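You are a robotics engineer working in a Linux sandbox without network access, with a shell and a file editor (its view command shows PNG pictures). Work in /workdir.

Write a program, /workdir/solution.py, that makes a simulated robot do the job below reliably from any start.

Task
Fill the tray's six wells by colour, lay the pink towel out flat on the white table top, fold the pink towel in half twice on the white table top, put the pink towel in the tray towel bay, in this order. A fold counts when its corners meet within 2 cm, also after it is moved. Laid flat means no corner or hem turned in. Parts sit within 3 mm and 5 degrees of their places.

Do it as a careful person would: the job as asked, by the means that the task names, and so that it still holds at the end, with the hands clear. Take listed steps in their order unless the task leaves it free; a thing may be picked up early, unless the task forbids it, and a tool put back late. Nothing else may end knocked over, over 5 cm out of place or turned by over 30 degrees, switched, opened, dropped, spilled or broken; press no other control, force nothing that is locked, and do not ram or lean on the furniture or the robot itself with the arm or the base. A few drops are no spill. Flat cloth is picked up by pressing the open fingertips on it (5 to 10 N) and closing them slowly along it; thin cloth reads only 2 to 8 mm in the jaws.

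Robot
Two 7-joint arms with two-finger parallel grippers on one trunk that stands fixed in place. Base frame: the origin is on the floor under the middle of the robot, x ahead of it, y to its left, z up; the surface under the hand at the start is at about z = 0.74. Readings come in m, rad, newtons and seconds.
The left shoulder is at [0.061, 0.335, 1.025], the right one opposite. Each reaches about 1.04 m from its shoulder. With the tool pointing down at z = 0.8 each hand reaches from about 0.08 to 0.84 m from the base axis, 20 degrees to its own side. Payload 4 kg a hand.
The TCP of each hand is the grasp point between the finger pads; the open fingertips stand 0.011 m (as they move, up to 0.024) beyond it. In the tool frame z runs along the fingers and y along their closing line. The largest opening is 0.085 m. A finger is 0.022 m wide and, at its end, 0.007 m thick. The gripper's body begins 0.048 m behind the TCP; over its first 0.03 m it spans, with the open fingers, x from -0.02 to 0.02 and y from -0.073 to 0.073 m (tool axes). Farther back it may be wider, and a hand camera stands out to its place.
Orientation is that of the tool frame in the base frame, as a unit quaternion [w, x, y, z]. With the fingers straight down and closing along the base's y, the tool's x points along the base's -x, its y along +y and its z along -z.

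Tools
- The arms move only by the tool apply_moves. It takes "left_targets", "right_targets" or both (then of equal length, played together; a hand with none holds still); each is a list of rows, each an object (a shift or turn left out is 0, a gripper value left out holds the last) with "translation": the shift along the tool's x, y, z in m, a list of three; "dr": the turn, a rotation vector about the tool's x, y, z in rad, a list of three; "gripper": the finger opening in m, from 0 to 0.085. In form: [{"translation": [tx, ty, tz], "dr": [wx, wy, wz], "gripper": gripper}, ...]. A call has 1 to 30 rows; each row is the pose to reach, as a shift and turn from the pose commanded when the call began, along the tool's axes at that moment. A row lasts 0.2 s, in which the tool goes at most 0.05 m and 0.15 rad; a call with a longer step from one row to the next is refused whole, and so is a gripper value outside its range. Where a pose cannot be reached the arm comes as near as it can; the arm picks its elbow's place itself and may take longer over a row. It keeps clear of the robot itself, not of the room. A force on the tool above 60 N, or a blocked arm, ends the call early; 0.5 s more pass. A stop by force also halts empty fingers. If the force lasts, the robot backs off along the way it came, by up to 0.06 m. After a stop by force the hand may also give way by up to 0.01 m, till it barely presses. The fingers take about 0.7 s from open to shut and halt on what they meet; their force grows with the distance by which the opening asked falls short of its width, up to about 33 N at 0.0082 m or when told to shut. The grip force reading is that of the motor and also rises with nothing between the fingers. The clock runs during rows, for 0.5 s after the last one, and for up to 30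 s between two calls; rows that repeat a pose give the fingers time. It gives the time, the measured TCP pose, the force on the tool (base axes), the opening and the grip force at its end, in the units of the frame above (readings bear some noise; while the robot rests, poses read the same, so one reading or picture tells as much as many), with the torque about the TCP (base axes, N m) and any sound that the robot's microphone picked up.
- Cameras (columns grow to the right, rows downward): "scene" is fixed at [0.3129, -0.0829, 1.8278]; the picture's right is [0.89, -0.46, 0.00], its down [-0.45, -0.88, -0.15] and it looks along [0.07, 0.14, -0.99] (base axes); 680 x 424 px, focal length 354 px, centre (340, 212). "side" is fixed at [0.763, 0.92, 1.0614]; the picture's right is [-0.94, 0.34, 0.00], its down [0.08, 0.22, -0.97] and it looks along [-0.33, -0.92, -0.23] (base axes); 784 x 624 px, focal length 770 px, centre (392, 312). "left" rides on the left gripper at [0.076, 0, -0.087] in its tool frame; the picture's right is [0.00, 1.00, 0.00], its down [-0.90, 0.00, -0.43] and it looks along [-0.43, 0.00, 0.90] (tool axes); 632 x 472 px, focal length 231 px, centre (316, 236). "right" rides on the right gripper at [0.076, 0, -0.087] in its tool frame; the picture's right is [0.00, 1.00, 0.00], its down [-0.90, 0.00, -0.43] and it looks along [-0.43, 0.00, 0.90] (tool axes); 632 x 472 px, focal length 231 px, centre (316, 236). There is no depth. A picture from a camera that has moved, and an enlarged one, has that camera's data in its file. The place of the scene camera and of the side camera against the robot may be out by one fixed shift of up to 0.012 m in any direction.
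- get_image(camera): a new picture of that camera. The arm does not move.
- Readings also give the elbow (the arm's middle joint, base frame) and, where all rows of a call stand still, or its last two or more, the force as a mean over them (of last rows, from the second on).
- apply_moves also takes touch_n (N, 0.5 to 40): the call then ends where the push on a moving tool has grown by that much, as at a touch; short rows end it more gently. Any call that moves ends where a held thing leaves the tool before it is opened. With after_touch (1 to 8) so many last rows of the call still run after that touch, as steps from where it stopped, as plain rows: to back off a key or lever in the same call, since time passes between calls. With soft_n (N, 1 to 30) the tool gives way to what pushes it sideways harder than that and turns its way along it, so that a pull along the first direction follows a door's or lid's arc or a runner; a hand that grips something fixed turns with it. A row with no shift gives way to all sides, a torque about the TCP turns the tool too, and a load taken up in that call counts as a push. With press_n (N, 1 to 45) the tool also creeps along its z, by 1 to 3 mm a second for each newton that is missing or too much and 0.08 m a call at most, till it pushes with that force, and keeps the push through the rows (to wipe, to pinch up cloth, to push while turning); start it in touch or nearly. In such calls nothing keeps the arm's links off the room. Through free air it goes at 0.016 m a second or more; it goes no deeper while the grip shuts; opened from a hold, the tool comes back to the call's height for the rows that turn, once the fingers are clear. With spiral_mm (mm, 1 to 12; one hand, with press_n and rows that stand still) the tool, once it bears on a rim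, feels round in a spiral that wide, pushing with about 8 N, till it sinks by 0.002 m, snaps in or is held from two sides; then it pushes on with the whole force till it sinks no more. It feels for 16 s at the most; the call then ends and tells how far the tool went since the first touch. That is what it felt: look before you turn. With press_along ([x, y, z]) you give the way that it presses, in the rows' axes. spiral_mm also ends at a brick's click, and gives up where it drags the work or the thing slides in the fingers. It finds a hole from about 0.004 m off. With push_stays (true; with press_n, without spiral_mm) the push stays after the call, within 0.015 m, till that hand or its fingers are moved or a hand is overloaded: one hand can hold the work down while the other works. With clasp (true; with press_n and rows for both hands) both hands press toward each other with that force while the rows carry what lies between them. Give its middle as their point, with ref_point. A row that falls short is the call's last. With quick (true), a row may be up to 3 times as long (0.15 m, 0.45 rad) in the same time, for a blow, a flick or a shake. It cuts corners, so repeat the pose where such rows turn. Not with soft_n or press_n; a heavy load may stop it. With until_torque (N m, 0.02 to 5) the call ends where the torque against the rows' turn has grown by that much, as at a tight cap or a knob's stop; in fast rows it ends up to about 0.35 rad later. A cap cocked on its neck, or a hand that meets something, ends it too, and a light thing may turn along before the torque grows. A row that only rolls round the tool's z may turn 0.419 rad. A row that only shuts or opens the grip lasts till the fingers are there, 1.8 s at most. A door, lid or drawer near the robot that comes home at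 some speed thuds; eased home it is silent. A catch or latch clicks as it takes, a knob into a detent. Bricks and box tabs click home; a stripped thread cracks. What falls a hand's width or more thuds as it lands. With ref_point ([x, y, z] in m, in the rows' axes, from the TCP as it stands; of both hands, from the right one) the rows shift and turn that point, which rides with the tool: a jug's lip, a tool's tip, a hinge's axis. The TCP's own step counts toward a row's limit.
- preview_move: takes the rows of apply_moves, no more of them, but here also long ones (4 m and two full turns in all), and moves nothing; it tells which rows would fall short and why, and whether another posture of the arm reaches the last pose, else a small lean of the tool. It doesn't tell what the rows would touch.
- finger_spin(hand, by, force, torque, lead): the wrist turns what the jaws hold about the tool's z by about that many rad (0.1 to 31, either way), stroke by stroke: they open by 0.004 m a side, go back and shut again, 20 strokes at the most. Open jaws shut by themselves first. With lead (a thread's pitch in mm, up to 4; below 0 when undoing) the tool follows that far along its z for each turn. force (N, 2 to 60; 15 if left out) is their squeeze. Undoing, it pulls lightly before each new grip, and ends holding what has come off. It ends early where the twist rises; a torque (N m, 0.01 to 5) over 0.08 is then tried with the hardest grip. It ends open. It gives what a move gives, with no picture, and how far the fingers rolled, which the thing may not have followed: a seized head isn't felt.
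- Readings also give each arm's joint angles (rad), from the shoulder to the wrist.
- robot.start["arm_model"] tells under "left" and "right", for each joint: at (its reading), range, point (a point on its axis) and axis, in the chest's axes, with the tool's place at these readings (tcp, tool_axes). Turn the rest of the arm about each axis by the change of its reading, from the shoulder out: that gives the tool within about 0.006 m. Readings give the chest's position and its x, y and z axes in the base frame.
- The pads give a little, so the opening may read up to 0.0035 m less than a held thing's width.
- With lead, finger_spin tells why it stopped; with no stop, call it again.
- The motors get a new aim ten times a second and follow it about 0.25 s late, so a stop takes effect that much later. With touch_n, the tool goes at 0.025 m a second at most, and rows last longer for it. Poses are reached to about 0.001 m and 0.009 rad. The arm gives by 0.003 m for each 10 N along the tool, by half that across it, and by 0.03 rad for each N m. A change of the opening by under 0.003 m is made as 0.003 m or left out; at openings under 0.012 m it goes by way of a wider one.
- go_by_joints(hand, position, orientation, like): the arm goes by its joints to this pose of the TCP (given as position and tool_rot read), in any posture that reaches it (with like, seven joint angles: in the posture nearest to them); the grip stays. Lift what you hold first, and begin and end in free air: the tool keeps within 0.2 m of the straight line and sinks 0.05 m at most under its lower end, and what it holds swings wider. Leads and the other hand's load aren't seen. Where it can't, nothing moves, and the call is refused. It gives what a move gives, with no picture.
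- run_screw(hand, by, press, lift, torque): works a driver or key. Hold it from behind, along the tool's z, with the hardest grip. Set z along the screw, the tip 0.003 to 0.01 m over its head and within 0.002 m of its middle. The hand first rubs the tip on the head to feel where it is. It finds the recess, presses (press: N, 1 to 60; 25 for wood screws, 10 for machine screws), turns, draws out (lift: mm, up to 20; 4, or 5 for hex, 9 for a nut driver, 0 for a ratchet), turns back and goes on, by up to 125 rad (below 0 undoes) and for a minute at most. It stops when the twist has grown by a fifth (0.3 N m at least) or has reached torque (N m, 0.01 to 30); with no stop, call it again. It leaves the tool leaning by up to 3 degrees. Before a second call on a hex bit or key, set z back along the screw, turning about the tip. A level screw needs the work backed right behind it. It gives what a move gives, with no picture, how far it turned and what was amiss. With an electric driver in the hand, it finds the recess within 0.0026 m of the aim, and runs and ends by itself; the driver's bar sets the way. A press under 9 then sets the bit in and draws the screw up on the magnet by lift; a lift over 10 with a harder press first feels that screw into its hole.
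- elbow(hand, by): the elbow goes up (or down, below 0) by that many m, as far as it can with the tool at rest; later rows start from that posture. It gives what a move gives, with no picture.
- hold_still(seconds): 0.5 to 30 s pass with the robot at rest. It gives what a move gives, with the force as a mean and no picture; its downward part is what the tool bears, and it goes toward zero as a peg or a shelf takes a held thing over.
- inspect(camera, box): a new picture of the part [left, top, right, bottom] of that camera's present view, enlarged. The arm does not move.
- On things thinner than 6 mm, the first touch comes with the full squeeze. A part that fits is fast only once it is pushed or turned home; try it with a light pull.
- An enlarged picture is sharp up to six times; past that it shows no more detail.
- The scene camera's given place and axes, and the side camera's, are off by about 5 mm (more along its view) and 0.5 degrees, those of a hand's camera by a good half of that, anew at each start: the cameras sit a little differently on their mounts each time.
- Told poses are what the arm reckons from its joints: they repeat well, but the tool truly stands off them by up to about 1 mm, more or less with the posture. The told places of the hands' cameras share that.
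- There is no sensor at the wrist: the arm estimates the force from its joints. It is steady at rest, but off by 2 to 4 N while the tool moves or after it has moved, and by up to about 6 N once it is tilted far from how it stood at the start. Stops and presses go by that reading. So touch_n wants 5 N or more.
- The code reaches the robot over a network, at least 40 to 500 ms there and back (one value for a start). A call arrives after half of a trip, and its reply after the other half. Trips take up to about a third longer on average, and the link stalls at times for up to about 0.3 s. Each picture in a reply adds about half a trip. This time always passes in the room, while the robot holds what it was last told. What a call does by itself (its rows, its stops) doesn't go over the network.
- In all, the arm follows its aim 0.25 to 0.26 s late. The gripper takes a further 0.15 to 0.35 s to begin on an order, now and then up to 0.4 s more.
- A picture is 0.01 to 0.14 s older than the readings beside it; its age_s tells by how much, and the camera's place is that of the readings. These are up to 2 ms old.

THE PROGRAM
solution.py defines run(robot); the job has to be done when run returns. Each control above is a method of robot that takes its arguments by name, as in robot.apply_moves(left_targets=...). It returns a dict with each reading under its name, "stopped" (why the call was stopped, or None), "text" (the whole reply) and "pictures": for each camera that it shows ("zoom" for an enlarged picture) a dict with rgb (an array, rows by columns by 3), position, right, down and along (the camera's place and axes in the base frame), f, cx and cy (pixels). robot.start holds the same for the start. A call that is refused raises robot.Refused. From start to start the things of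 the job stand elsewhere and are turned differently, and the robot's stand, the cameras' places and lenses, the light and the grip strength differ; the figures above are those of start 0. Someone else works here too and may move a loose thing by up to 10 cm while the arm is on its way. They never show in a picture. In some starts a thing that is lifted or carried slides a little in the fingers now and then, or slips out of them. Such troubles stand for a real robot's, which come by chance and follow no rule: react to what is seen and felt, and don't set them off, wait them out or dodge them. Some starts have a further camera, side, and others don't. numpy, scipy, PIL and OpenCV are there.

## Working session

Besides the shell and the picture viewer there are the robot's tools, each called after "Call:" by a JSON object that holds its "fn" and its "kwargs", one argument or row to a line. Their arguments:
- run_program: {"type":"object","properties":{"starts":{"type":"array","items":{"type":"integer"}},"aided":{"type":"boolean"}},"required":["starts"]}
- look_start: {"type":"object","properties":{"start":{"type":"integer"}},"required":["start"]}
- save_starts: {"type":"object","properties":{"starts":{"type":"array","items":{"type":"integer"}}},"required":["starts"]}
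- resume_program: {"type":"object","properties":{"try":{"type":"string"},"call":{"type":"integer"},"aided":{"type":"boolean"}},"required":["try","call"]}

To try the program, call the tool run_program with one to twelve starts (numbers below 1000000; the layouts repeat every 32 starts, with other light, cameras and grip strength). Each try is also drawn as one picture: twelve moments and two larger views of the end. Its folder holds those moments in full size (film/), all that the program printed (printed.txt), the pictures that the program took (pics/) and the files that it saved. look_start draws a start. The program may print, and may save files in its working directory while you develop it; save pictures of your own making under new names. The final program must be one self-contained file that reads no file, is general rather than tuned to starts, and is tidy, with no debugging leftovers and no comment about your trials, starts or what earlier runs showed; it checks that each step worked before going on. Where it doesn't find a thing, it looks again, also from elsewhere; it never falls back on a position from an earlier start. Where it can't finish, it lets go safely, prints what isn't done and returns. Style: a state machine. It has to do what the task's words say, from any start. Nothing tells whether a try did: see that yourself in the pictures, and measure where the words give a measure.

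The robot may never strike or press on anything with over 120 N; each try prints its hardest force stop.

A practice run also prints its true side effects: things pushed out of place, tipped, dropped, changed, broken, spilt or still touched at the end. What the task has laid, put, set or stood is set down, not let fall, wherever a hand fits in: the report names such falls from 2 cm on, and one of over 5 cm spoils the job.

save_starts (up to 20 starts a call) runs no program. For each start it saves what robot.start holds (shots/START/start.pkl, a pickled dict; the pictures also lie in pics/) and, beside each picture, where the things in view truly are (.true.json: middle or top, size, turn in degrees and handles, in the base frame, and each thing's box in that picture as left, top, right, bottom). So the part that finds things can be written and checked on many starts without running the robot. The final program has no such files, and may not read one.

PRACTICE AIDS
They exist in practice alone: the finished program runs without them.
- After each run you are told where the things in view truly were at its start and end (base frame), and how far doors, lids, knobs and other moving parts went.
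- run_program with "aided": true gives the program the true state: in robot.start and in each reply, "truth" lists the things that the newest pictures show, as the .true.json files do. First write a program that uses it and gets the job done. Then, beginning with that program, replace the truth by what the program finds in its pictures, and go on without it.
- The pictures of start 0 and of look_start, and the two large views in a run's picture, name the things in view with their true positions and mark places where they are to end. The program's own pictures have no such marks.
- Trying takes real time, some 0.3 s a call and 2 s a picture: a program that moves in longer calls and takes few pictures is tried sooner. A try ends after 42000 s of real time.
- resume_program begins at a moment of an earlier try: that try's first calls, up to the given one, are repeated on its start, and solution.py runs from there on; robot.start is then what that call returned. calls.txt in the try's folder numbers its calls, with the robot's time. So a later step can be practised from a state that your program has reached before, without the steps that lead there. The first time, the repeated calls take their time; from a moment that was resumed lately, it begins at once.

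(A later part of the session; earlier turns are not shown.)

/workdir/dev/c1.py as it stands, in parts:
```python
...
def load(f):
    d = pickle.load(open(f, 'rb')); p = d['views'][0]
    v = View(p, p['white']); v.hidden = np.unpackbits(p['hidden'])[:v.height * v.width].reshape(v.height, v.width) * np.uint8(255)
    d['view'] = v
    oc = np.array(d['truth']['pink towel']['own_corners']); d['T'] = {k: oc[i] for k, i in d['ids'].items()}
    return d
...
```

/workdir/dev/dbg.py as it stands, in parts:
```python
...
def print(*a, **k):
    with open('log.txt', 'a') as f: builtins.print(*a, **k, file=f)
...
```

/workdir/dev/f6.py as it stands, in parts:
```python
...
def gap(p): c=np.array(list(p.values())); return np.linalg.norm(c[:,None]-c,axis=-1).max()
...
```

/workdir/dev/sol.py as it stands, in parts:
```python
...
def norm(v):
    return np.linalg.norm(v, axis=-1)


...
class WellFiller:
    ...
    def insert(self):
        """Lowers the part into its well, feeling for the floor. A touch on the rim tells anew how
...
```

```bash
cd /workdir/dev; sed -n '/^def layer_corners/,$p' src/50_relief.py; cd ../runs; for d in 075_*; do grep -A3 "VIEW" $d/log.txt | grep "VIEW\|HOOK" | sed 's/\[ *[0-9.]*\] VIEW//; s/   HOOK//; s/true-guess.*found-true//; s/array//g' | paste - - | cut -c1-150 | sed "s/^/${d:9} /"; done
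```

```text
def layer_corners(view, guess, outward, z, reach):
    """The corners of the cloth's layers near a place, that of the uppermost layer first. Their hems
    face the two ways in outward. Seen from above, a hem ends in the shadow that it casts on what
    lies under it, and only the hems of the uppermost layer run on uncovered."""
    cell, length, farther = 0.0004, 32, 36
    offsets = grid((-reach - (length + farther) * cell,) * 2, (reach,) * 2, cell)
    pixels = view.project(at_height(guess + offsets @ outward, z))
    cloth = blurred(view.sample(view.mask("pink"), pixels), 1)
    light = blurred(view.sample(np.log(view.rgb.sum(-1) + 6), pixels), 1) + cloth
    seen = cv2.erode(view.sees(pixels).astype(np.uint8), np.ones((9, 9)))
    hems, run_on = [], []
    for axis in (0, 1):
        drop = np.maximum(-np.gradient(light, axis=axis), 0) * (np.roll(cloth, 2, axis) > 0.5) * seen
        crest = drop >= np.maximum(np.roll(drop, 1, axis), np.roll(drop, -1, axis))
        edge = cv2.dilate((np.clip(drop / 0.014 - 0.6, 0, 1) * crest).astype(np.float32), np.ones((3, 3)))
        shares = []
        for end in range(-12, 13, 2):
            line = cv2.line(np.zeros((25, length + 1), np.float32), (length - 1, 12), (0, 12 + end), 1.0)
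            line, anchor = (line, (length, 12)) if axis == 0 else (line.T, (12, length))
            shares.append(cv2.filter2D(edge, -1, line / line.sum(), anchor=anchor, borderType=cv2.BORDER_CONSTANT))
        hems.append(np.max(shares, 0))
        run_on.append(np.roll(cv2.dilate(hems[-1], np.ones((21, 1) if axis == 0 else (1, 21))), farther, 1 - axis))
    score = np.minimum(*hems) * (offsets > -reach).all(-1)
    ranking, least, corners = blurred(score, 1.2), max(0.85, score.max()) - 0.13, []
    while score.max() > least:
        best = np.unravel_index((ranking * (score > least)).argmax(), score.shape)
        corners.append((np.minimum(*run_on)[best] < 0.65, offsets[best].sum(), best))
        score = np.where(norm(offsets - offsets[best]) < 0.004, 0, score)
    return [guess + offsets[best] @ outward for *_, best in sorted(corners)]
32  old	 right 3.0  [([-3.8, -0.6]), ([12.6,  2.2])]
32  new	 right 3.0  [([-2.6, -1.4]), ([11.,  3.])]
32  old	 right 3.8333333333333335  [([-0.5,  2.6]), ([11.5,  6.6])]
32  new	 right 3.8333333333333335  [([0.7, 0.6]), ([9.9, 7. ])]
32  old	 right 3.0  [([-2.1, -1. ]), ([13.5, -4.2])]
32  new	 right 3.0  [([-2.1, -1.8]), ([11.9, -3. ])]
32  old	 right 3.0  [([-1.4, -1.5])]
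32  new	 right 3.0  [([-1. ,  0.5])]
36  old	 right 3.0  [([-5.5, -0.9]), ([12.1, -0.5])]
36  new	 right 3.0  [([-3.1, -0.9]), ([10.5,  1.1])]
36  old	 right 3.8333333333333335  [([0.8, 1.9]), ([11.2,  0.3])]
36  new	 right 3.8333333333333335  [([0.8, 1.9]), ([9.6, 1.1])]
36  old	 right 3.0  [([-7.7,  0.5]), ([-3.7,  0.9]), ([1.9, 0.9])]
36  new	 right 3.0  [([-5.7, -0.7]), ([-1.7, -1.1]), ([-3.7,  5.3])]
41  old	 right 3.0  [([-5.9,  3.9]), ([-1.9,  3.5])]
41  new	 right 3.0  [([-1.9,  0.3]), ([5.7, 0.7])]
41  old	 right 3.0  [([-4.5,  4.2]), ([-0.5,  3.8])]
41  new	 right 3.0  [([1.5, 1.4])]
44  old	 right 3.0  [([-0.4,  6. ]), ([17.6, -1.2])]
44  new	 right 3.0  [([3.2, 2.8]), ([18.4, -2. ])]
44  old	 right 3.8333333333333335  [([-0.2,  0.9]), ([11.8, -5.1])]
44  new	 right 3.8333333333333335  [([1. , 0.5]), ([10.6, -3.5])]
46  old	 right 3.0  [([-2.3,  4.6]), ([12.1,  6.6])]
46  new	 right 3.0  [([-0.3,  2.6]), ([10.9,  6.6])]
46  old	 right 3.8333333333333335  [([-3.4,  1.9]), ([-2.2,  5.9]), ([12.2,  2.3])]
46  new	 right 3.8333333333333335  [([-1.8,  0.3]), ([11. ,  2.3])]
48  old	 right 3.0  [([-4.2,  2.2]), ([11. ,  2.2])]
48  new	 right 3.0  [([-2.6, -1. ]), ([10.2,  3. ])]
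48  old	 right 3.8333333333333335  [([-2.7,  2.9]), ([14.9,  2.1])]
48  new	 right 3.8333333333333335  [([-1.1,  1.3]), ([13.7,  3.3])]
52  old	 right 3.0  [([-0.7,  1.8]), ([12.9,  2.2])]
52  new	 right 3.0  [([ 2.1, -0.6]), ([12.9,  2.2])]
52  old	 right 3.8333333333333335  [([-3.4,  2.5]), ([9. , 2.1])]
52  new	 right 3.8333333333333335  [([-1.8,  0.1]), ([8.2, 2.5])]
56  old	 right 3.0  [([-2.3,  2.8]), ([16.1,  5.2])]
56  new	 right 3.0  [([-1.5,  1.6]), ([14.1,  6.4])]
56  old	 right 3.8333333333333335  [([-2.3,  2.2]), ([16.1,  3.8])]
56  new	 right 3.8333333333333335  [([-1.1,  0.6]), ([15.3,  4.6])]
56  old	 right 3.0  [([-1.7,  4.5]), ([2.7, 8.5]), ([16.7, -3.5])]
56  new	 right 3.0  [([-1.3,  2.9]), ([2.7, 1.7]), ([0.7, 9.3]), ([13.5, -1.1])]
56  old	 right 3.0  [([-3. ,  3.2]), ([-3.4,  7.2]), ([11.,  6.])]
56  new	 right 3.0  [([-1.4,  2.4]), ([9.4, 6.4])]
60  old	 right 3.0  [([-1. ,  1.2]), ([15.8,  8. ])]
60  new	 right 3.0  [([-0.2, -0. ]), ([14.2,  8.4])]
60  old	 right 3.8333333333333335  [([-1.4,  0.6]), ([13. ,  6.6])]
60  new	 right 3.8333333333333335  [([-0.2, -0.6]), ([11.8,  6.6])]
60  old	 right 3.0  [([-1.1,  1.3]), ([16.1,  2.1])]
60  new	 right 3.0  [([-0.7, -0.3]), ([14.5,  2.5])]
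60  old	 right 3.8333333333333335  [([-0.9,  0.2]), ([16.7,  1. ])]
60  new	 right 3.8333333333333335  [([-0.1, -0.6]), ([16.3,  1. ])]
```

```bash
cd /workdir/runs; cat ../dev/f6.py | head -30; grep -h "TELL end2\|TELL top2" 075_*/log.txt | cut -c1-110 | head -50
```

```text
import glob,re,sys,numpy as np
def pts(l):
    t=l.split('|')[0].split()[3:]; return {t[i]:np.array(t[i+1:i+4],float) for i in range(0,16,4)}
def gap(p): c=np.array(list(p.values())); return np.linalg.norm(c[:,None]-c,axis=-1).max()
def arr(s): return np.array(s.split(),float)
rows=[]
for f in sorted(glob.glob(sys.argv[1]+'/log.txt')):
    cur=None
    for l in open(f):
        if 'VARIANT' in l: cur=dict(n=f.split('start')[1][:-8],v=l.split('VARIANT')[1].split()); rows.append(cur)
        elif cur is None: continue
        elif 'TELL' in l and l.split()[1] in('before','pinched3','held3','stowed','undone'): cur[l.split()[1]]=pts(l); cur['w'+l.split()[1]]=min(map(float,re.findall(r' w([\d.]+)',l)))
        elif 'in bay' in l: cur['bay']=[arr(x) for x in re.findall(r'\[([^\[\]]*)\]',l)[1:]]
        elif 'packet?' in l and 'pk' not in cur: cur['pk']=[arr(x) for x in re.findall(r'\[([^\[\]]*)\]',l)[1:]]
        elif '==' in l: cur=None
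if __name__=='__main__':
  for r in sorted(rows,key=lambda r:(r['v'][4],r['v'][3],r['v'][2])):
    s='%s c%s W%.0f R%.0f %s P%s w%.1f'%(r['n'],r['v'][0],float(r['v'][2])*1e3,float(r['v'][3])*1e3,r['v'][4],r['v'][5][0],r.get('wpinched3',0))
    e=r.get('stowed') or r.get('undone')
    if e:
        s+=' gap %.0f>%.0f'%(gap(r['before']),gap(e))
        d={k:(e[k]-r['before'][k])[1] for k in e}; s+=' dy'+''.join(' %.0f'%(d[k]-d['Tl']) for k in('Br','Tr','Bl'))
    if 'pk' in r: s+=' off %.0f %.0f L %.0f hi %.2f %.2f'%(*r['bay'][1],r['pk'][0][[0,2]].mean(),*r['pk'][1][2:])
    elif 'undone' in r: s+=' UNDONE'
    print(s)
   TELL top2 419 Tr 599 -174 15 Tl 592 3 85 Bl 588 2 63 Br 607 -168 3 | 360 560 w39.6 544 -19 w7.7
   TELL end2 427 Tr 599 -175 9 Tl 602 -178 15 Bl 598 -165 21 Br 607 -168 3 | 360 560 w39.6 561 -153 w0.0
   TELL end2 430 Tr 599 -175 9 Tl 602 -178 15 Bl 598 -165 21 Br 607 -168 3 | 360 560 w39.6 490 -153 w0.0
   TELL top2 969 Tr 614 -171 14 Tl 596 7 84 Bl 595 10 71 Br 608 -169 6 | 360 560 w40.3 552 -18 w7.7
   TELL end2 977 Tr 615 -171 10 Tl 610 -178 12 Bl 611 -165 20 Br 608 -169 3 | 360 560 w40.3 571 -156 w0.0
   TELL end2 980 Tr 615 -171 10 Tl 610 -178 12 Bl 611 -165 20 Br 608 -169 3 | 360 560 w40.3 499 -156 w0.0
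   TELL top2 534 Tr 599 -227 14 Tl 596 -41 96 Bl 589 -52 55 Br 601 -219 7 | 361 560 w40.1 544 -69 w9.5
   TELL end2 542 Tr 599 -227 10 Tl 604 -228 16 Bl 602 -214 26 Br 601 -220 4 | 361 560 w40.1 560 -208 w0.0
   TELL end2 545 Tr 599 -227 10 Tl 604 -228 16 Bl 602 -214 26 Br 601 -220 4 | 361 560 w40.1 488 -206 w0.0
   TELL top2 811 Tr 593 -234 4 Tl 590 -56 86 Bl 591 -65 58 Br 604 -226 3 | 361 560 w40.1 543 -77 w9.2
   TELL end2 819 Tr 593 -235 5 Tl 595 -230 17 Bl 597 -227 29 Br 604 -226 3 | 361 560 w40.1 557 -216 w0.0
   TELL end2 822 Tr 593 -235 5 Tl 595 -230 17 Bl 597 -227 29 Br 604 -226 3 | 361 560 w40.1 485 -214 w0.0
   TELL top2 395 Tr 600 -280 11 Tl 594 -102 86 Bl 595 -112 57 Br 604 -270 3 | 361 560 w39.6 546 -125 w10.1
   TELL end2 403 Tr 600 -280 9 Tl 607 -271 24 Bl 607 -247 45 Br 604 -270 3 | 361 560 w39.6 565 -263 w0.0
   TELL end2 406 Tr 600 -280 8 Tl 605 -274 17 Bl 605 -269 26 Br 604 -270 3 | 361 560 w39.6 493 -262 w0.0
   TELL top2 584 Tr 605 -229 14 Tl 592 -42 89 Bl 594 -55 57 Br 611 -221 3 | 360 559 w40.7 550 -74 w8.8
   TELL end2 592 Tr 606 -231 8 Tl 616 -229 12 Bl 620 -214 21 Br 611 -222 3 | 360 560 w40.7 574 -214 w0.0
   TELL end2 595 Tr 606 -231 8 Tl 616 -229 12 Bl 620 -214 21 Br 611 -222 3 | 360 560 w40.7 501 -215 w0.0
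   TELL top2 708 Tr 599 -225 14 Tl 598 -49 84 Bl 592 -46 64 Br 604 -216 6 | 360 560 w40.3 548 -68 w7.9
   TELL end2 716 Tr 600 -226 10 Tl 604 -228 17 Bl 599 -218 23 Br 604 -216 4 | 360 560 w40.3 566 -210 w0.0
   TELL end2 719 Tr 600 -226 10 Tl 604 -228 17 Bl 599 -218 23 Br 604 -216 4 | 360 560 w40.3 494 -209 w0.0
   TELL top2 440 Tr 603 -276 13 Tl 612 -100 86 Bl 601 -105 60 Br 611 -265 3 | 358 560 w40.4 555 -118 w8.1
   TELL end2 448 Tr 604 -276 9 Tl 611 -278 13 Bl 607 -173 31 Br 611 -265 3 | 358 560 w40.4 569 -255 w0.0
   TELL end2 451 Tr 604 -276 8 Tl 611 -278 13 Bl 608 -266 20 Br 611 -265 3 | 358 560 w40.4 497 -251 w0.0
   TELL top2 1017 Tr 635 -217 9 Tl 627 -36 89 Bl 619 -39 65 Br 640 -209 8 | 361 560 w40.5 579 -61 w7.5
   TELL end2 1025 Tr 635 -217 10 Tl 638 -216 20 Bl 640 -151 47 Br 640 -209 8 | 361 561 w40.5 597 -198 w0.0
   TELL end2 1028 Tr 635 -217 9 Tl 639 -217 14 Bl 637 -207 21 Br 640 -209 8 | 361 561 w40.5 525 -198 w0.0
   TELL top2 488 Tr 602 -217 18 Tl 599 -43 86 Bl 599 -41 67 Br 610 -214 3 | 359 560 w39.9 550 -65 w7.9
   TELL end2 496 Tr 602 -220 8 Tl 610 -222 11 Bl 607 -116 36 Br 610 -214 3 | 359 560 w39.9 570 -199 w0.0
   TELL end2 499 Tr 602 -220 8 Tl 611 -222 12 Bl 606 -207 20 Br 610 -214 3 | 359 560 w39.9 498 -198 w0.0
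   TELL top2 768 Tr 595 -233 10 Tl 595 -51 101 Bl 566 -45 44 Br 604 -220 3 | 360 560 w40.3 545 -72 w7.6
   TELL end2 776 Tr 594 -234 7 Tl 605 -222 14 Bl 597 -221 25 Br 604 -222 3 | 360 560 w40.3 563 -215 w0.0
   TELL end2 779 Tr 594 -234 7 Tl 605 -222 14 Bl 597 -221 25 Br 604 -222 3 | 360 560 w40.3 491 -213 w0.0
   TELL top2 1024 Tr 604 -224 13 Tl 599 -49 86 Bl 595 -49 66 Br 605 -217 6 | 360 560 w40.3 547 -68 w7.9
   TELL end2 1032 Tr 605 -224 10 Tl 607 -225 16 Bl 602 -214 22 Br 606 -217 4 | 360 560 w40.3 567 -208 w0.0
   TELL end2 1035 Tr 605 -224 10 Tl 607 -225 16 Bl 602 -214 22 Br 606 -217 4 | 360 560 w40.3 495 -209 w0.0
   TELL top2 447 Tr 591 -336 16 Tl 596 -158 88 Bl 588 -155 67 Br 592 -328 3 | 360 559 w40.7 540 -177 w8.5
   TELL end2 455 Tr 592 -336 8 Tl 601 -340 18 Bl 593 -325 21 Br 592 -328 3 | 360 559 w40.7 554 -317 w0.0
   TELL end2 458 Tr 592 -336 8 Tl 601 -340 18 Bl 593 -325 21 Br 592 -328 3 | 360 559 w40.7 483 -315 w0.0
   TELL top2 865 Tr 593 -328 14 Tl 595 -146 101 Bl 585 -136 72 Br 600 -322 3 | 360 560 w40.0 547 -171 w7.6
   TELL end2 873 Tr 594 -329 9 Tl 601 -333 18 Bl 599 -318 21 Br 600 -322 3 | 360 560 w40.0 560 -314 w0.0
   TELL end2 876 Tr 594 -329 9 Tl 601 -333 18 Bl 599 -318 21 Br 600 -322 3 | 360 560 w40.0 488 -310 w0.0
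```

```bash
cd /workdir/runs; python3 - <<'EOF'
import pickle,glob
f=sorted(glob.glob('075_start60/k*_relief.pkl'))[-1]
d=pickle.load(open(f,'rb')); print(f); print({k:(v if len(str(v))<400 else str(v)[:400]) for k,v in d['truth']['pink towel'].items()})
print(d['truth']['tray towel bay'])
EOF
python3 - <<'EOF'
import sys; sys.argv=['','/workdir/runs/075_*']; sys.path.insert(0,'/workdir/dev')
from f6 import *
for r in rows:
    if 'stowed' in r and r['v'][4]!='old':
        def g(p): c=np.array(list(p.values())); return '2d %.0f  BB2d %.0f dz %.0f 3d %.0f'%(np.linalg.norm((c[:,None]-c)[...,:2],axis=-1).max(), np.linalg.norm((p['Bl']-p['Br'])[:2]),(p['Bl']-p['Br'])[2], gap(p))
        print(r['n'],*r['v'],r['wpinched3'],'|',g(r['before']),'->',g(r['stowed']))
EOF
```

```text
075_start60/k57_relief.pkl
{'name': 'pink towel', 'centre': [0.349, 0.093, 0.765], 'corners': [[0.271, 0.028, 0.78], [0.422, 0.025, 0.763], [0.427, 0.159, 0.758], [0.279, 0.165, 0.761]], 'top_z': 0.791, 'own_corners': [[0.419, 0.029, 0.754], [0.422, 0.025, 0.763], [0.419, 0.038, 0.766], [0.414, 0.028, 0.748]], 'lies_open': 0.22}
{'name': 'tray towel bay', 'top': [0.34, 0.125, 0.745], 'size': [0.202, 0.204], 'yaw': 90.0}
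32 2 0.052 0.066 0.016 taut 4.0 19.9 | 2d 12  BB2d 8 dz 17 3d 19 -> 2d 12  BB2d 6 dz 19 3d 20
32 3 0.055 0.072 0.016 half 4.0 20.9 | 2d 12  BB2d 6 dz 19 3d 20 -> 2d 13  BB2d 9 dz 17 3d 19
32 6 0.055 0.072 0.0 taut 8.0 40.1 | 2d 13  BB2d 4 dz 17 3d 17 -> 2d 19  BB2d 5 dz 18 3d 23
32 8 0.052 0.066 0.016 taut 8.0 24.0 | 2d 11  BB2d 2 dz 22 3d 22 -> 2d 17  BB2d 9 dz 20 3d 22
32 8 0.055 0.072 0.032 taut 4.0 18.5 | 2d 31  BB2d 30 dz 11 3d 32 -> 2d 50  BB2d 50 dz 5 3d 51
36 0 0.058 0.078 0.0 taut 8.0 20.4 | 2d 14  BB2d 6 dz 22 3d 23 -> 2d 22  BB2d 18 dz 17 3d 25
36 0 0.058 0.078 0.032 half 8.0 20.1 | 2d 14  BB2d 7 dz 26 3d 27 -> 2d 40  BB2d 28 dz 26 3d 40
41 2 0.055 0.072 0.0 half 8.0 20.2 | 2d 8  BB2d 8 dz 19 3d 21 -> 2d 9  BB2d 9 dz 22 3d 24
41 5 0.058 0.078 0.016 half 4.0 21.6 | 2d 8  BB2d 3 dz 19 3d 19 -> 2d 11  BB2d 11 dz 18 3d 21
41 6 0.058 0.078 0.032 taut 8.0 20.5 | 2d 11  BB2d 11 dz 18 3d 21 -> 2d 14  BB2d 14 dz 21 3d 25
41 7 0.052 0.066 0.016 half 8.0 18.4 | 2d 14  BB2d 14 dz 21 3d 25 -> 2d 62  BB2d 62 dz 9 3d 63
44 1 0.055 0.072 0.0 taut 8.0 26.0 | 2d 21  BB2d 11 dz 16 3d 24 -> 2d 28  BB2d 22 dz 15 3d 30
44 2 0.055 0.072 0.032 taut 4.0 23.5 | 2d 28  BB2d 22 dz 15 3d 30 -> 2d 31  BB2d 23 dz 11 3d 31
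46 4 0.055 0.072 0.016 half 8.0 24.8 | 2d 13  BB2d 7 dz 22 3d 23 -> 2d 16  BB2d 9 dz 17 3d 19
46 5 0.052 0.066 0.032 taut 4.0 22.9 | 2d 16  BB2d 9 dz 17 3d 19 -> 2d 16  BB2d 14 dz 17 3d 22
46 8 0.052 0.066 0.0 taut 8.0 27.2 | 2d 30  BB2d 16 dz 23 3d 31 -> 2d 20  BB2d 8 dz 18 3d 22
48 0 0.058 0.078 0.016 half 8.0 20.0 | 2d 13  BB2d 3 dz 17 3d 17 -> 2d 14  BB2d 3 dz 18 3d 18
48 2 0.058 0.078 0.0 half 4.0 18.9 | 2d 16  BB2d 3 dz 19 3d 19 -> 2d 29  BB2d 21 dz 19 3d 29
52 0 0.055 0.072 0.016 half 4.0 17.7 | 2d 10  BB2d 4 dz 13 3d 16 -> 2d 9  BB2d 6 dz 17 3d 18
56 0 0.055 0.072 0.032 taut 8.0 20.5 | 2d 16  BB2d 8 dz 17 3d 19 -> 2d 16  BB2d 10 dz 18 3d 21
56 1 0.052 0.066 0.016 taut 8.0 17.5 | 2d 16  BB2d 10 dz 18 3d 21 -> 2d 15  BB2d 5 dz 17 3d 18
56 2 0.058 0.078 0.0 taut 8.0 19.5 | 2d 15  BB2d 5 dz 17 3d 18 -> 2d 45  BB2d 31 dz 23 3d 47
60 1 0.052 0.066 0.032 half 4.0 21.6 | 2d 14  BB2d 4 dz 17 3d 20 -> 2d 18  BB2d 9 dz 18 3d 20
60 3 0.055 0.072 0.016 taut 4.0 22.3 | 2d 16  BB2d 6 dz 17 3d 19 -> 2d 16  BB2d 7 dz 17 3d 19
60 4 0.058 0.078 0.016 taut 4.0 25.3 | 2d 16  BB2d 7 dz 17 3d 19 -> 2d 34  BB2d 31 dz 18 3d 36
60 0 0.052 0.066 0.016 taut 8.0 17.7 | 2d 15  BB2d 4 dz 18 3d 19 -> 2d 15  BB2d 8 dz 16 3d 21
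60 1 0.055 0.072 0.016 half 4.0 24.8 | 2d 15  BB2d 8 dz 16 3d 21 -> 2d 17  BB2d 9 dz 16 3d 21
60 3 0.055 0.072 0.032 taut 8.0 24.4 | 2d 12  BB2d 9 dz 19 3d 21 -> 2d 13  BB2d 11 dz 18 3d 21
```

```bash
cd /workdir/runs; python3 - <<'EOF'
import sys; sys.argv=['','/workdir/runs/075_*']; sys.path.insert(0,'/workdir/dev')
from f6 import *
def g2(p): c=np.array(list(p.values())); return np.linalg.norm((c[:,None]-c)[...,:2],axis=-1).max()
for r in rows:
    if 'stowed' in r and g2(r['before'])<19 and (g2(r['stowed'])>17.5 or r['v'][0]=='0'):
        print(r['n'],*r['v'],r['wpinched3'], 'gap %.0f>%.0f'%(g2(r['before']),g2(r['stowed'])), 'hi', r['pk'][1] if 'pk' in r else '')
        for k in ('before','pinched3','held3','stowed'):
            p=r[k]; o=(p['Tl']+p['Tr'])/2
            print('    ',k.ljust(9),' '.join('%s(%3.0f %3.0f %2.0f)'%(c,*(p[c]-o)[:2],p[c][2]) for c in ('Br','Tr','Tl','Bl')))
EOF
```

```text
32 0 0.058 0.078 0.032 old 4.0 17.3 gap 14>11 hi [0.9191 0.4631 0.3311 0.2141]
     before    Br(  6   8  3) Tr( -2   2  9) Tl(  2  -2 15) Bl( -2  12 21)
     pinched3  Br(  8   8  3) Tr(  0   2  9) Tl( -0  -2 15) Bl(-10   4 20)
     held3     Br(  2   2 11) Tr(  0   2 19) Tl( -0  -2 23) Bl( -8   6 32)
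     stowed    Br(  0   2  8) Tr( -0   2 14) Tl(  0  -2 19) Bl( -4   8 25)
32 6 0.055 0.072 0.0 taut 8.0 40.1 gap 13>19 hi [0.8896 0.6677 0.5636 0.3501]
     before    Br(  1   8  8) Tr(  0   2 14) Tl(  0  -2 19) Bl(  0  12 25)
     pinched3  Br(  4  10  7) Tr(  2   2 12) Tl( -2  -2 16) Bl( -7   0 22)
     held3     Br(  2  16  7) Tr(  0   4  9) Tl( -0  -4 13) Bl(-14  -6 26)
     stowed    Br(  2  16  8) Tr(  0   2 14) Tl( -0  -2 20) Bl(  2  12 26)
36 0 0.058 0.078 0.0 taut 8.0 20.4 gap 14>22 hi [0.9992 0.2643 0.0213 0.    ]
     before    Br( -0   8  4) Tr( -2   0 10) Tl(  2  -0 16) Bl(  0  14 26)
     pinched3  Br(  1   8  3) Tr( -2   1  9) Tl(  2  -1 15) Bl( -2   7 20)
     held3     Br( -2   8  8) Tr( -4  -0 11) Tl(  4   0 16) Bl( -2   6 28)
     stowed    Br(-10  12  8) Tr( -8  -0 12) Tl(  8   0 18) Bl(  8   8 25)
36 0 0.058 0.078 0.032 half 8.0 20.1 gap 14>40 hi [1.     0.7723 0.1003 0.    ]
     before    Br( 10   6  3) Tr( -1  -2  5) Tl(  1   2 17) Bl(  3   6 29)
     pinched3  Br( 12   4  3) Tr(  0  -4  6) Tl( -0   4 17) Bl( -2   4 30)
     held3     Br( 14  20  8) Tr(  0   2  8) Tl( -0  -2 28) Bl( -6  -2 42)
     stowed    Br( 11  34  8) Tr( -3  -4  8) Tl(  3   4 22) Bl(  6   6 34)
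41 7 0.052 0.066 0.016 half 8.0 18.4 gap 14>62 hi [0.8628 0.6372 0.351  0.1474]
     before    Br(  1   7  8) Tr( -1   0 14) Tl(  1   0 20) Bl( -6  -5 29)
     pinched3  Br(  2   7  8) Tr( -2   1 12) Tl(  2  -1 18) Bl(-12  -6 31)
     held3     Br(-10  28  8) Tr( -1   1  8) Tl(  1  -1 15) Bl( -9  -8 20)
     stowed    Br( -6  52  8) Tr( -2   2  8) Tl(  2  -2 13) Bl( -5 -10 17)
46 0 0.058 0.078 0.016 old 4.0 18.0 gap 12>12 hi [0.9922 0.3696 0.2588 0.0973]
     before    Br(  2  11  4) Tr( -2   1 10) Tl(  2  -1 17) Bl( -3   9 23)
     pinched3  Br(  6   9  3) Tr( -0   2 10) Tl(  0  -2 17) Bl(-12   2 22)
     held3     Br(  2   9  8) Tr( -0   3 13) Tl(  0  -3 19) Bl( -8   5 24)
     stowed    Br(  2   8  9) Tr(  0   2 15) Tl(  0  -2 22) Bl( -2  10 25)
46 7 0.055 0.072 0.0 old 4.0 23.6 gap 14>30 hi [0.8071 0.5491 0.3833 0.241 ]
     before    Br( -3   4  8) Tr(  0   2 14) Tl(  0  -2 20) Bl(  0  12 32)
     pinched3  Br(  0   4  8) Tr(  1   2 13) Tl( -1  -2 20) Bl( -3   8 23)
     held3     Br(  4  20  8) Tr(  0   3 11) Tl( -0  -3 15) Bl( -2   6 27)
     stowed    Br( -2  28  8) Tr(  0   2 10) Tl(  0  -2 15) Bl(  2  12 31)
48 0 0.058 0.078 0.016 half 8.0 20.0 gap 13>14 hi [0.9824 0.178  0.1046 0.026 ]
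     before    Br(  4  12  3) Tr( -4   1  8) Tl(  4  -1 13) Bl(  0  11 20)
     pinched3  Br(  6   8  3) Tr( -3   2 10) Tl(  3  -2 15) Bl(-13   4 28)
     held3     Br(  0   5  8) Tr( -2   2 13) Tl(  2  -2 17) Bl(-14   0 35)
     stowed    Br( -3  10  8) Tr( -3   4 13) Tl(  3  -4 17) Bl(  0  10 26)
48 2 0.058 0.078 0.0 half 4.0 18.9 gap 16>29 hi [0.8602 0.3797 0.2672 0.1575]
     before    Br(  0   9  8) Tr( -2   5 13) Tl(  2  -5 17) Bl( -2  10 27)
     pinched3  Br(  1  12  8) Tr(  0   6 12) Tl(  0  -6 15) Bl(-20  -4 31)
     held3     Br(  2  12  8) Tr(  0   6 13) Tl( -0  -6  9) Bl(-16 -10 32)
     stowed    Br( -2  16  8) Tr( -4  12 12) Tl(  4 -12  8) Bl( -1  -4 27)
52 0 0.055 0.072 0.016 half 4.0 17.7 gap 10>9 hi [0.9662 0.412  0.1774 0.0023]
     before    Br(  3   8  8) Tr( -2   0  9) Tl(  2   0 14) Bl(  0  10 21)
     pinched3  Br(  4   8  8) Tr( -2   0  9) Tl(  2  -0 15) Bl( -4   8 21)
     held3     Br(  0   4  8) Tr( -2   0 12) Tl(  2   0 18) Bl( -3   8 26)
     stowed    Br( -1   3  8) Tr( -2   0 13) Tl(  2   0 18) Bl(  0   9 25)
56 0 0.055 0.072 0.032 taut 8.0 20.5 gap 16>16 hi [0.9594 0.0826 0.0284 0.    ]
     before    Br(  4   7  3) Tr( -4   1  8) Tl(  4  -1 12) Bl( -0  14 20)
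     pinched3  Br(  6   8  3) Tr( -3   2 10) Tl(  3  -2 16) Bl(-10   3 22)
     held3     Br(  4   4 12) Tr( -2   2 17) Tl(  2  -2 21) Bl( -6   6 33)
     stowed    Br(  4   5  8) Tr( -2   2 13) Tl(  2  -2 17) Bl(  0  14 26)
56 2 0.058 0.078 0.0 taut 8.0 19.5 gap 15>45 hi [0.966  0.3742 0.0683 0.    ]
     before    Br(  2   8  8) Tr( -3   2 13) Tl(  3  -2 17) Bl(  1  14 25)
     pinched3  Br(  4   8  8) Tr( -2   2 14) Tl(  2  -2 20) Bl( -4   7 26)
     held3     Br( -2  36  7) Tr( -2   2 16) Tl(  2  -2 21) Bl( -3   7 31)
     stowed    Br(-10  41  8) Tr( -4   2 16) Tl(  4  -2 21) Bl(  0  12 31)
56 0 0.058 0.078 0.032 old 8.0 18.8 gap 16>85 hi [0.9246 0.596  0.2349 0.0484]
     before    Br(  4   6  3) Tr( -6  -6  7) Tl(  6   6 14) Bl( -2   7 25)
     pinched3  Br(  6   6  3) Tr( -5  -6  8) Tl(  5   6 15) Bl(-12   0 20)
     held3     Br(  7  36  8) Tr( -6  -5  8) Tl(  6   5 23) Bl(-12  -4 30)
     stowed    Br(  2  63  8) Tr( -4  22  8) Tl(  4 -22  8) Bl(  2 -19 16)
60 0 0.052 0.066 0.032 old 8.0 17.9 gap 17>14 hi [0.9771 0.439  0.2115 0.0027]
     before    Br( -4  10  3) Tr( -4   2  8) Tl(  4  -2 18) Bl( -4  13 21)
     pinched3  Br( -2  10  3) Tr( -2   4  8) Tl(  2  -4 17) Bl(-10   6 19)
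     held3     Br( -6   4  8) Tr( -4   2 14) Tl(  4  -2 23) Bl( -8   8 30)
     stowed    Br( -7   5  8) Tr( -4   3 13) Tl(  4  -3 22) Bl( -4   8 25)
60 1 0.052 0.066 0.032 half 4.0 21.6 gap 14>18 hi [0.9485 0.1407 0.027  0.    ]
     before    Br( -7   5  8) Tr( -4   3 13) Tl(  4  -3 22) Bl( -4   8 25)
     pinched3  Br( -5   8  8) Tr( -2   4 13) Tl(  2  -4 22) Bl( -8   6 24)
     held3     Br( -6   6  8) Tr( -2   3 13) Tl(  2  -3 21) Bl(-10   0 29)
     stowed    Br( -6   5  8) Tr( -3   3 14) Tl(  3  -3 23) Bl( -3  14 26)
60 4 0.058 0.078 0.016 taut 4.0 25.3 gap 16>34 hi [0.8262 0.6269 0.3928 0.2191]
     before    Br( -7   6  8) Tr( -3   3 13) Tl(  3  -3 22) Bl( -3  12 25)
     pinched3  Br( -4   8  8) Tr( -2   4 13) Tl(  2  -4 23) Bl(-12   4 28)
     held3     Br(-18   8  8) Tr( -1   4 11) Tl(  1  -4 19) Bl(-10   3 26)
     stowed    Br(-22  17  7) Tr( -4   6  8) Tl(  4  -6 12) Bl( -6 -10 25)
60 0 0.052 0.066 0.016 taut 8.0 17.7 gap 15>15 hi [0.9714 0.4452 0.115  0.    ]
     before    Br(  2   9  3) Tr( -4   2  9) Tl(  4  -2 18) Bl(  2  13 21)
     pinched3  Br(  6   8  3) Tr( -2   2 10) Tl(  2  -2 20) Bl( -4   6 21)
     held3     Br( -4   4  8) Tr( -2   2 13) Tl(  2  -2 23) Bl( -6   6 30)
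     stowed    Br( -6   7  8) Tr( -4   4 13) Tl(  4  -4 24) Bl(  2  11 24)
```

```bash
cd /workdir/runs; grep -B9 -A3 "REACH" 069_start29/log.txt | grep -v KEEP | cut -c1-190 | head -24; echo; grep -h "^[a-z ]*: " 069_*/log.txt 075_*/log.txt | grep -v "^search\|^approach\|^carry\|^check wells\|^pick up\|^set down" | cut -c1-110 | sort | uniq -c | sort -rn
```

```text
   HOOK right 2 true-guess [-5.8  0.3] z 0.75 found-true [array([ 0.6, -0.3])]
[ 973.3] == match corners purple
[ 982.6] pinched {'left': 0.0028, 'right': 0.0049} {'left': np.float64(1.3), 'right': np.float64(-0.2)}
   TELL pinched1 694 Tr 588 -336 16 Tl 586 -31 23 Bl 596 -26 3 Br 596 -338 2 | 586 -47 w2.8 588 -329 w4.9
   HOOK left 1 true-guess [5.8 0.6] z 0.743 found-true [array([ 0.2, -0.6])]
   HOOK right 1 true-guess [-6.7  1.2] z 0.743 found-true [array([ 0.7, -0. ])]
   REACH 702 ['left hand out of reach, approached as far as the arm can: row 7 (row 7: the arm would meet the other arm; short by 0.012 m and 0.0 rad)']
match corners: a move was stopped: out of reach
[ 987.6] == put down purple
   REACH 703 ['left hand out of reach, approached as far as the arm can: row 5 (row 5: the arm would meet the other arm; short by 0.016 m and 0.0 rad)']
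[ 992.1] == look at towel purple
[1002.0] relief [ 0.4869 -0.194 ] area 0.0686 corners 2

     10 check bay: the towel's corners no longer meet
     10 check bay: the towel does not lie neatly in the bay
      9 spread by two: a move was stopped: stopped in row 3 (left hand): the held thing left the tool; the commanded p
      7 spread by two: the left hand has no hold on the towel
      7 spread by two: a move was stopped: out of reach
      6 survey: no part is in sight
      5 spread by two: a move was stopped: stopped in row 3 (right hand): the held thing left the tool; the commanded 
      5 match corners: a corner of the towel is not where it should be
      4 spread by one: a move was stopped: stopped in row 3 (right hand): the held thing left the tool; the commanded 
      3 spread by one: a move was stopped: stopped in row 3 (left hand): the held thing left the tool; the commanded p
      2 spread by one: a move was stopped: out of reach
      2 put down: a move was stopped: out of reach
      2 compare corners: the first fold's corners do not meet
      1 stroke: a move was stopped: out of reach
      1 stow: a move was stopped: stopped in row 2 (right hand): the held thing left the tool; the commanded pose is n
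      1 spread by two: a move was stopped: stopped in row 8 (left hand): the held thing left the tool; the commanded p
      1 spread by two: a move was stopped: stopped in row 19 (left hand): the held thing left the tool; the commanded 
      1 spread by two: a move was stopped: stopped in row 16 (left hand): the held thing left the tool; the commanded 
      1 spread by two: a move was stopped: stopped in row 14 (right hand): the held thing left the tool; the commanded
      1 spread by two: a move was stopped: stopped in row 11 (right hand): the held thing left the tool; the commanded
      1 spread by one: a move was stopped: stopped in row 19 (left hand): the held thing left the tool; the commanded 
      1 spread by one: a move was stopped: stopped in row 13 (left hand): the held thing left the tool; the commanded 
      1 match corners: a move was stopped: out of reach
      1 look at towel: a move was stopped: out of reach
      1 insert: the purple part does not go into its well
      1 grasp: the purple part's outline is not clear
      1 grasp: the jaws missed the orange part
      1 grasp: the green part is no longer where it was
      1 grasp: the black part's outline is not clear
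      1 check second fold: the second fold has gone wrong
```

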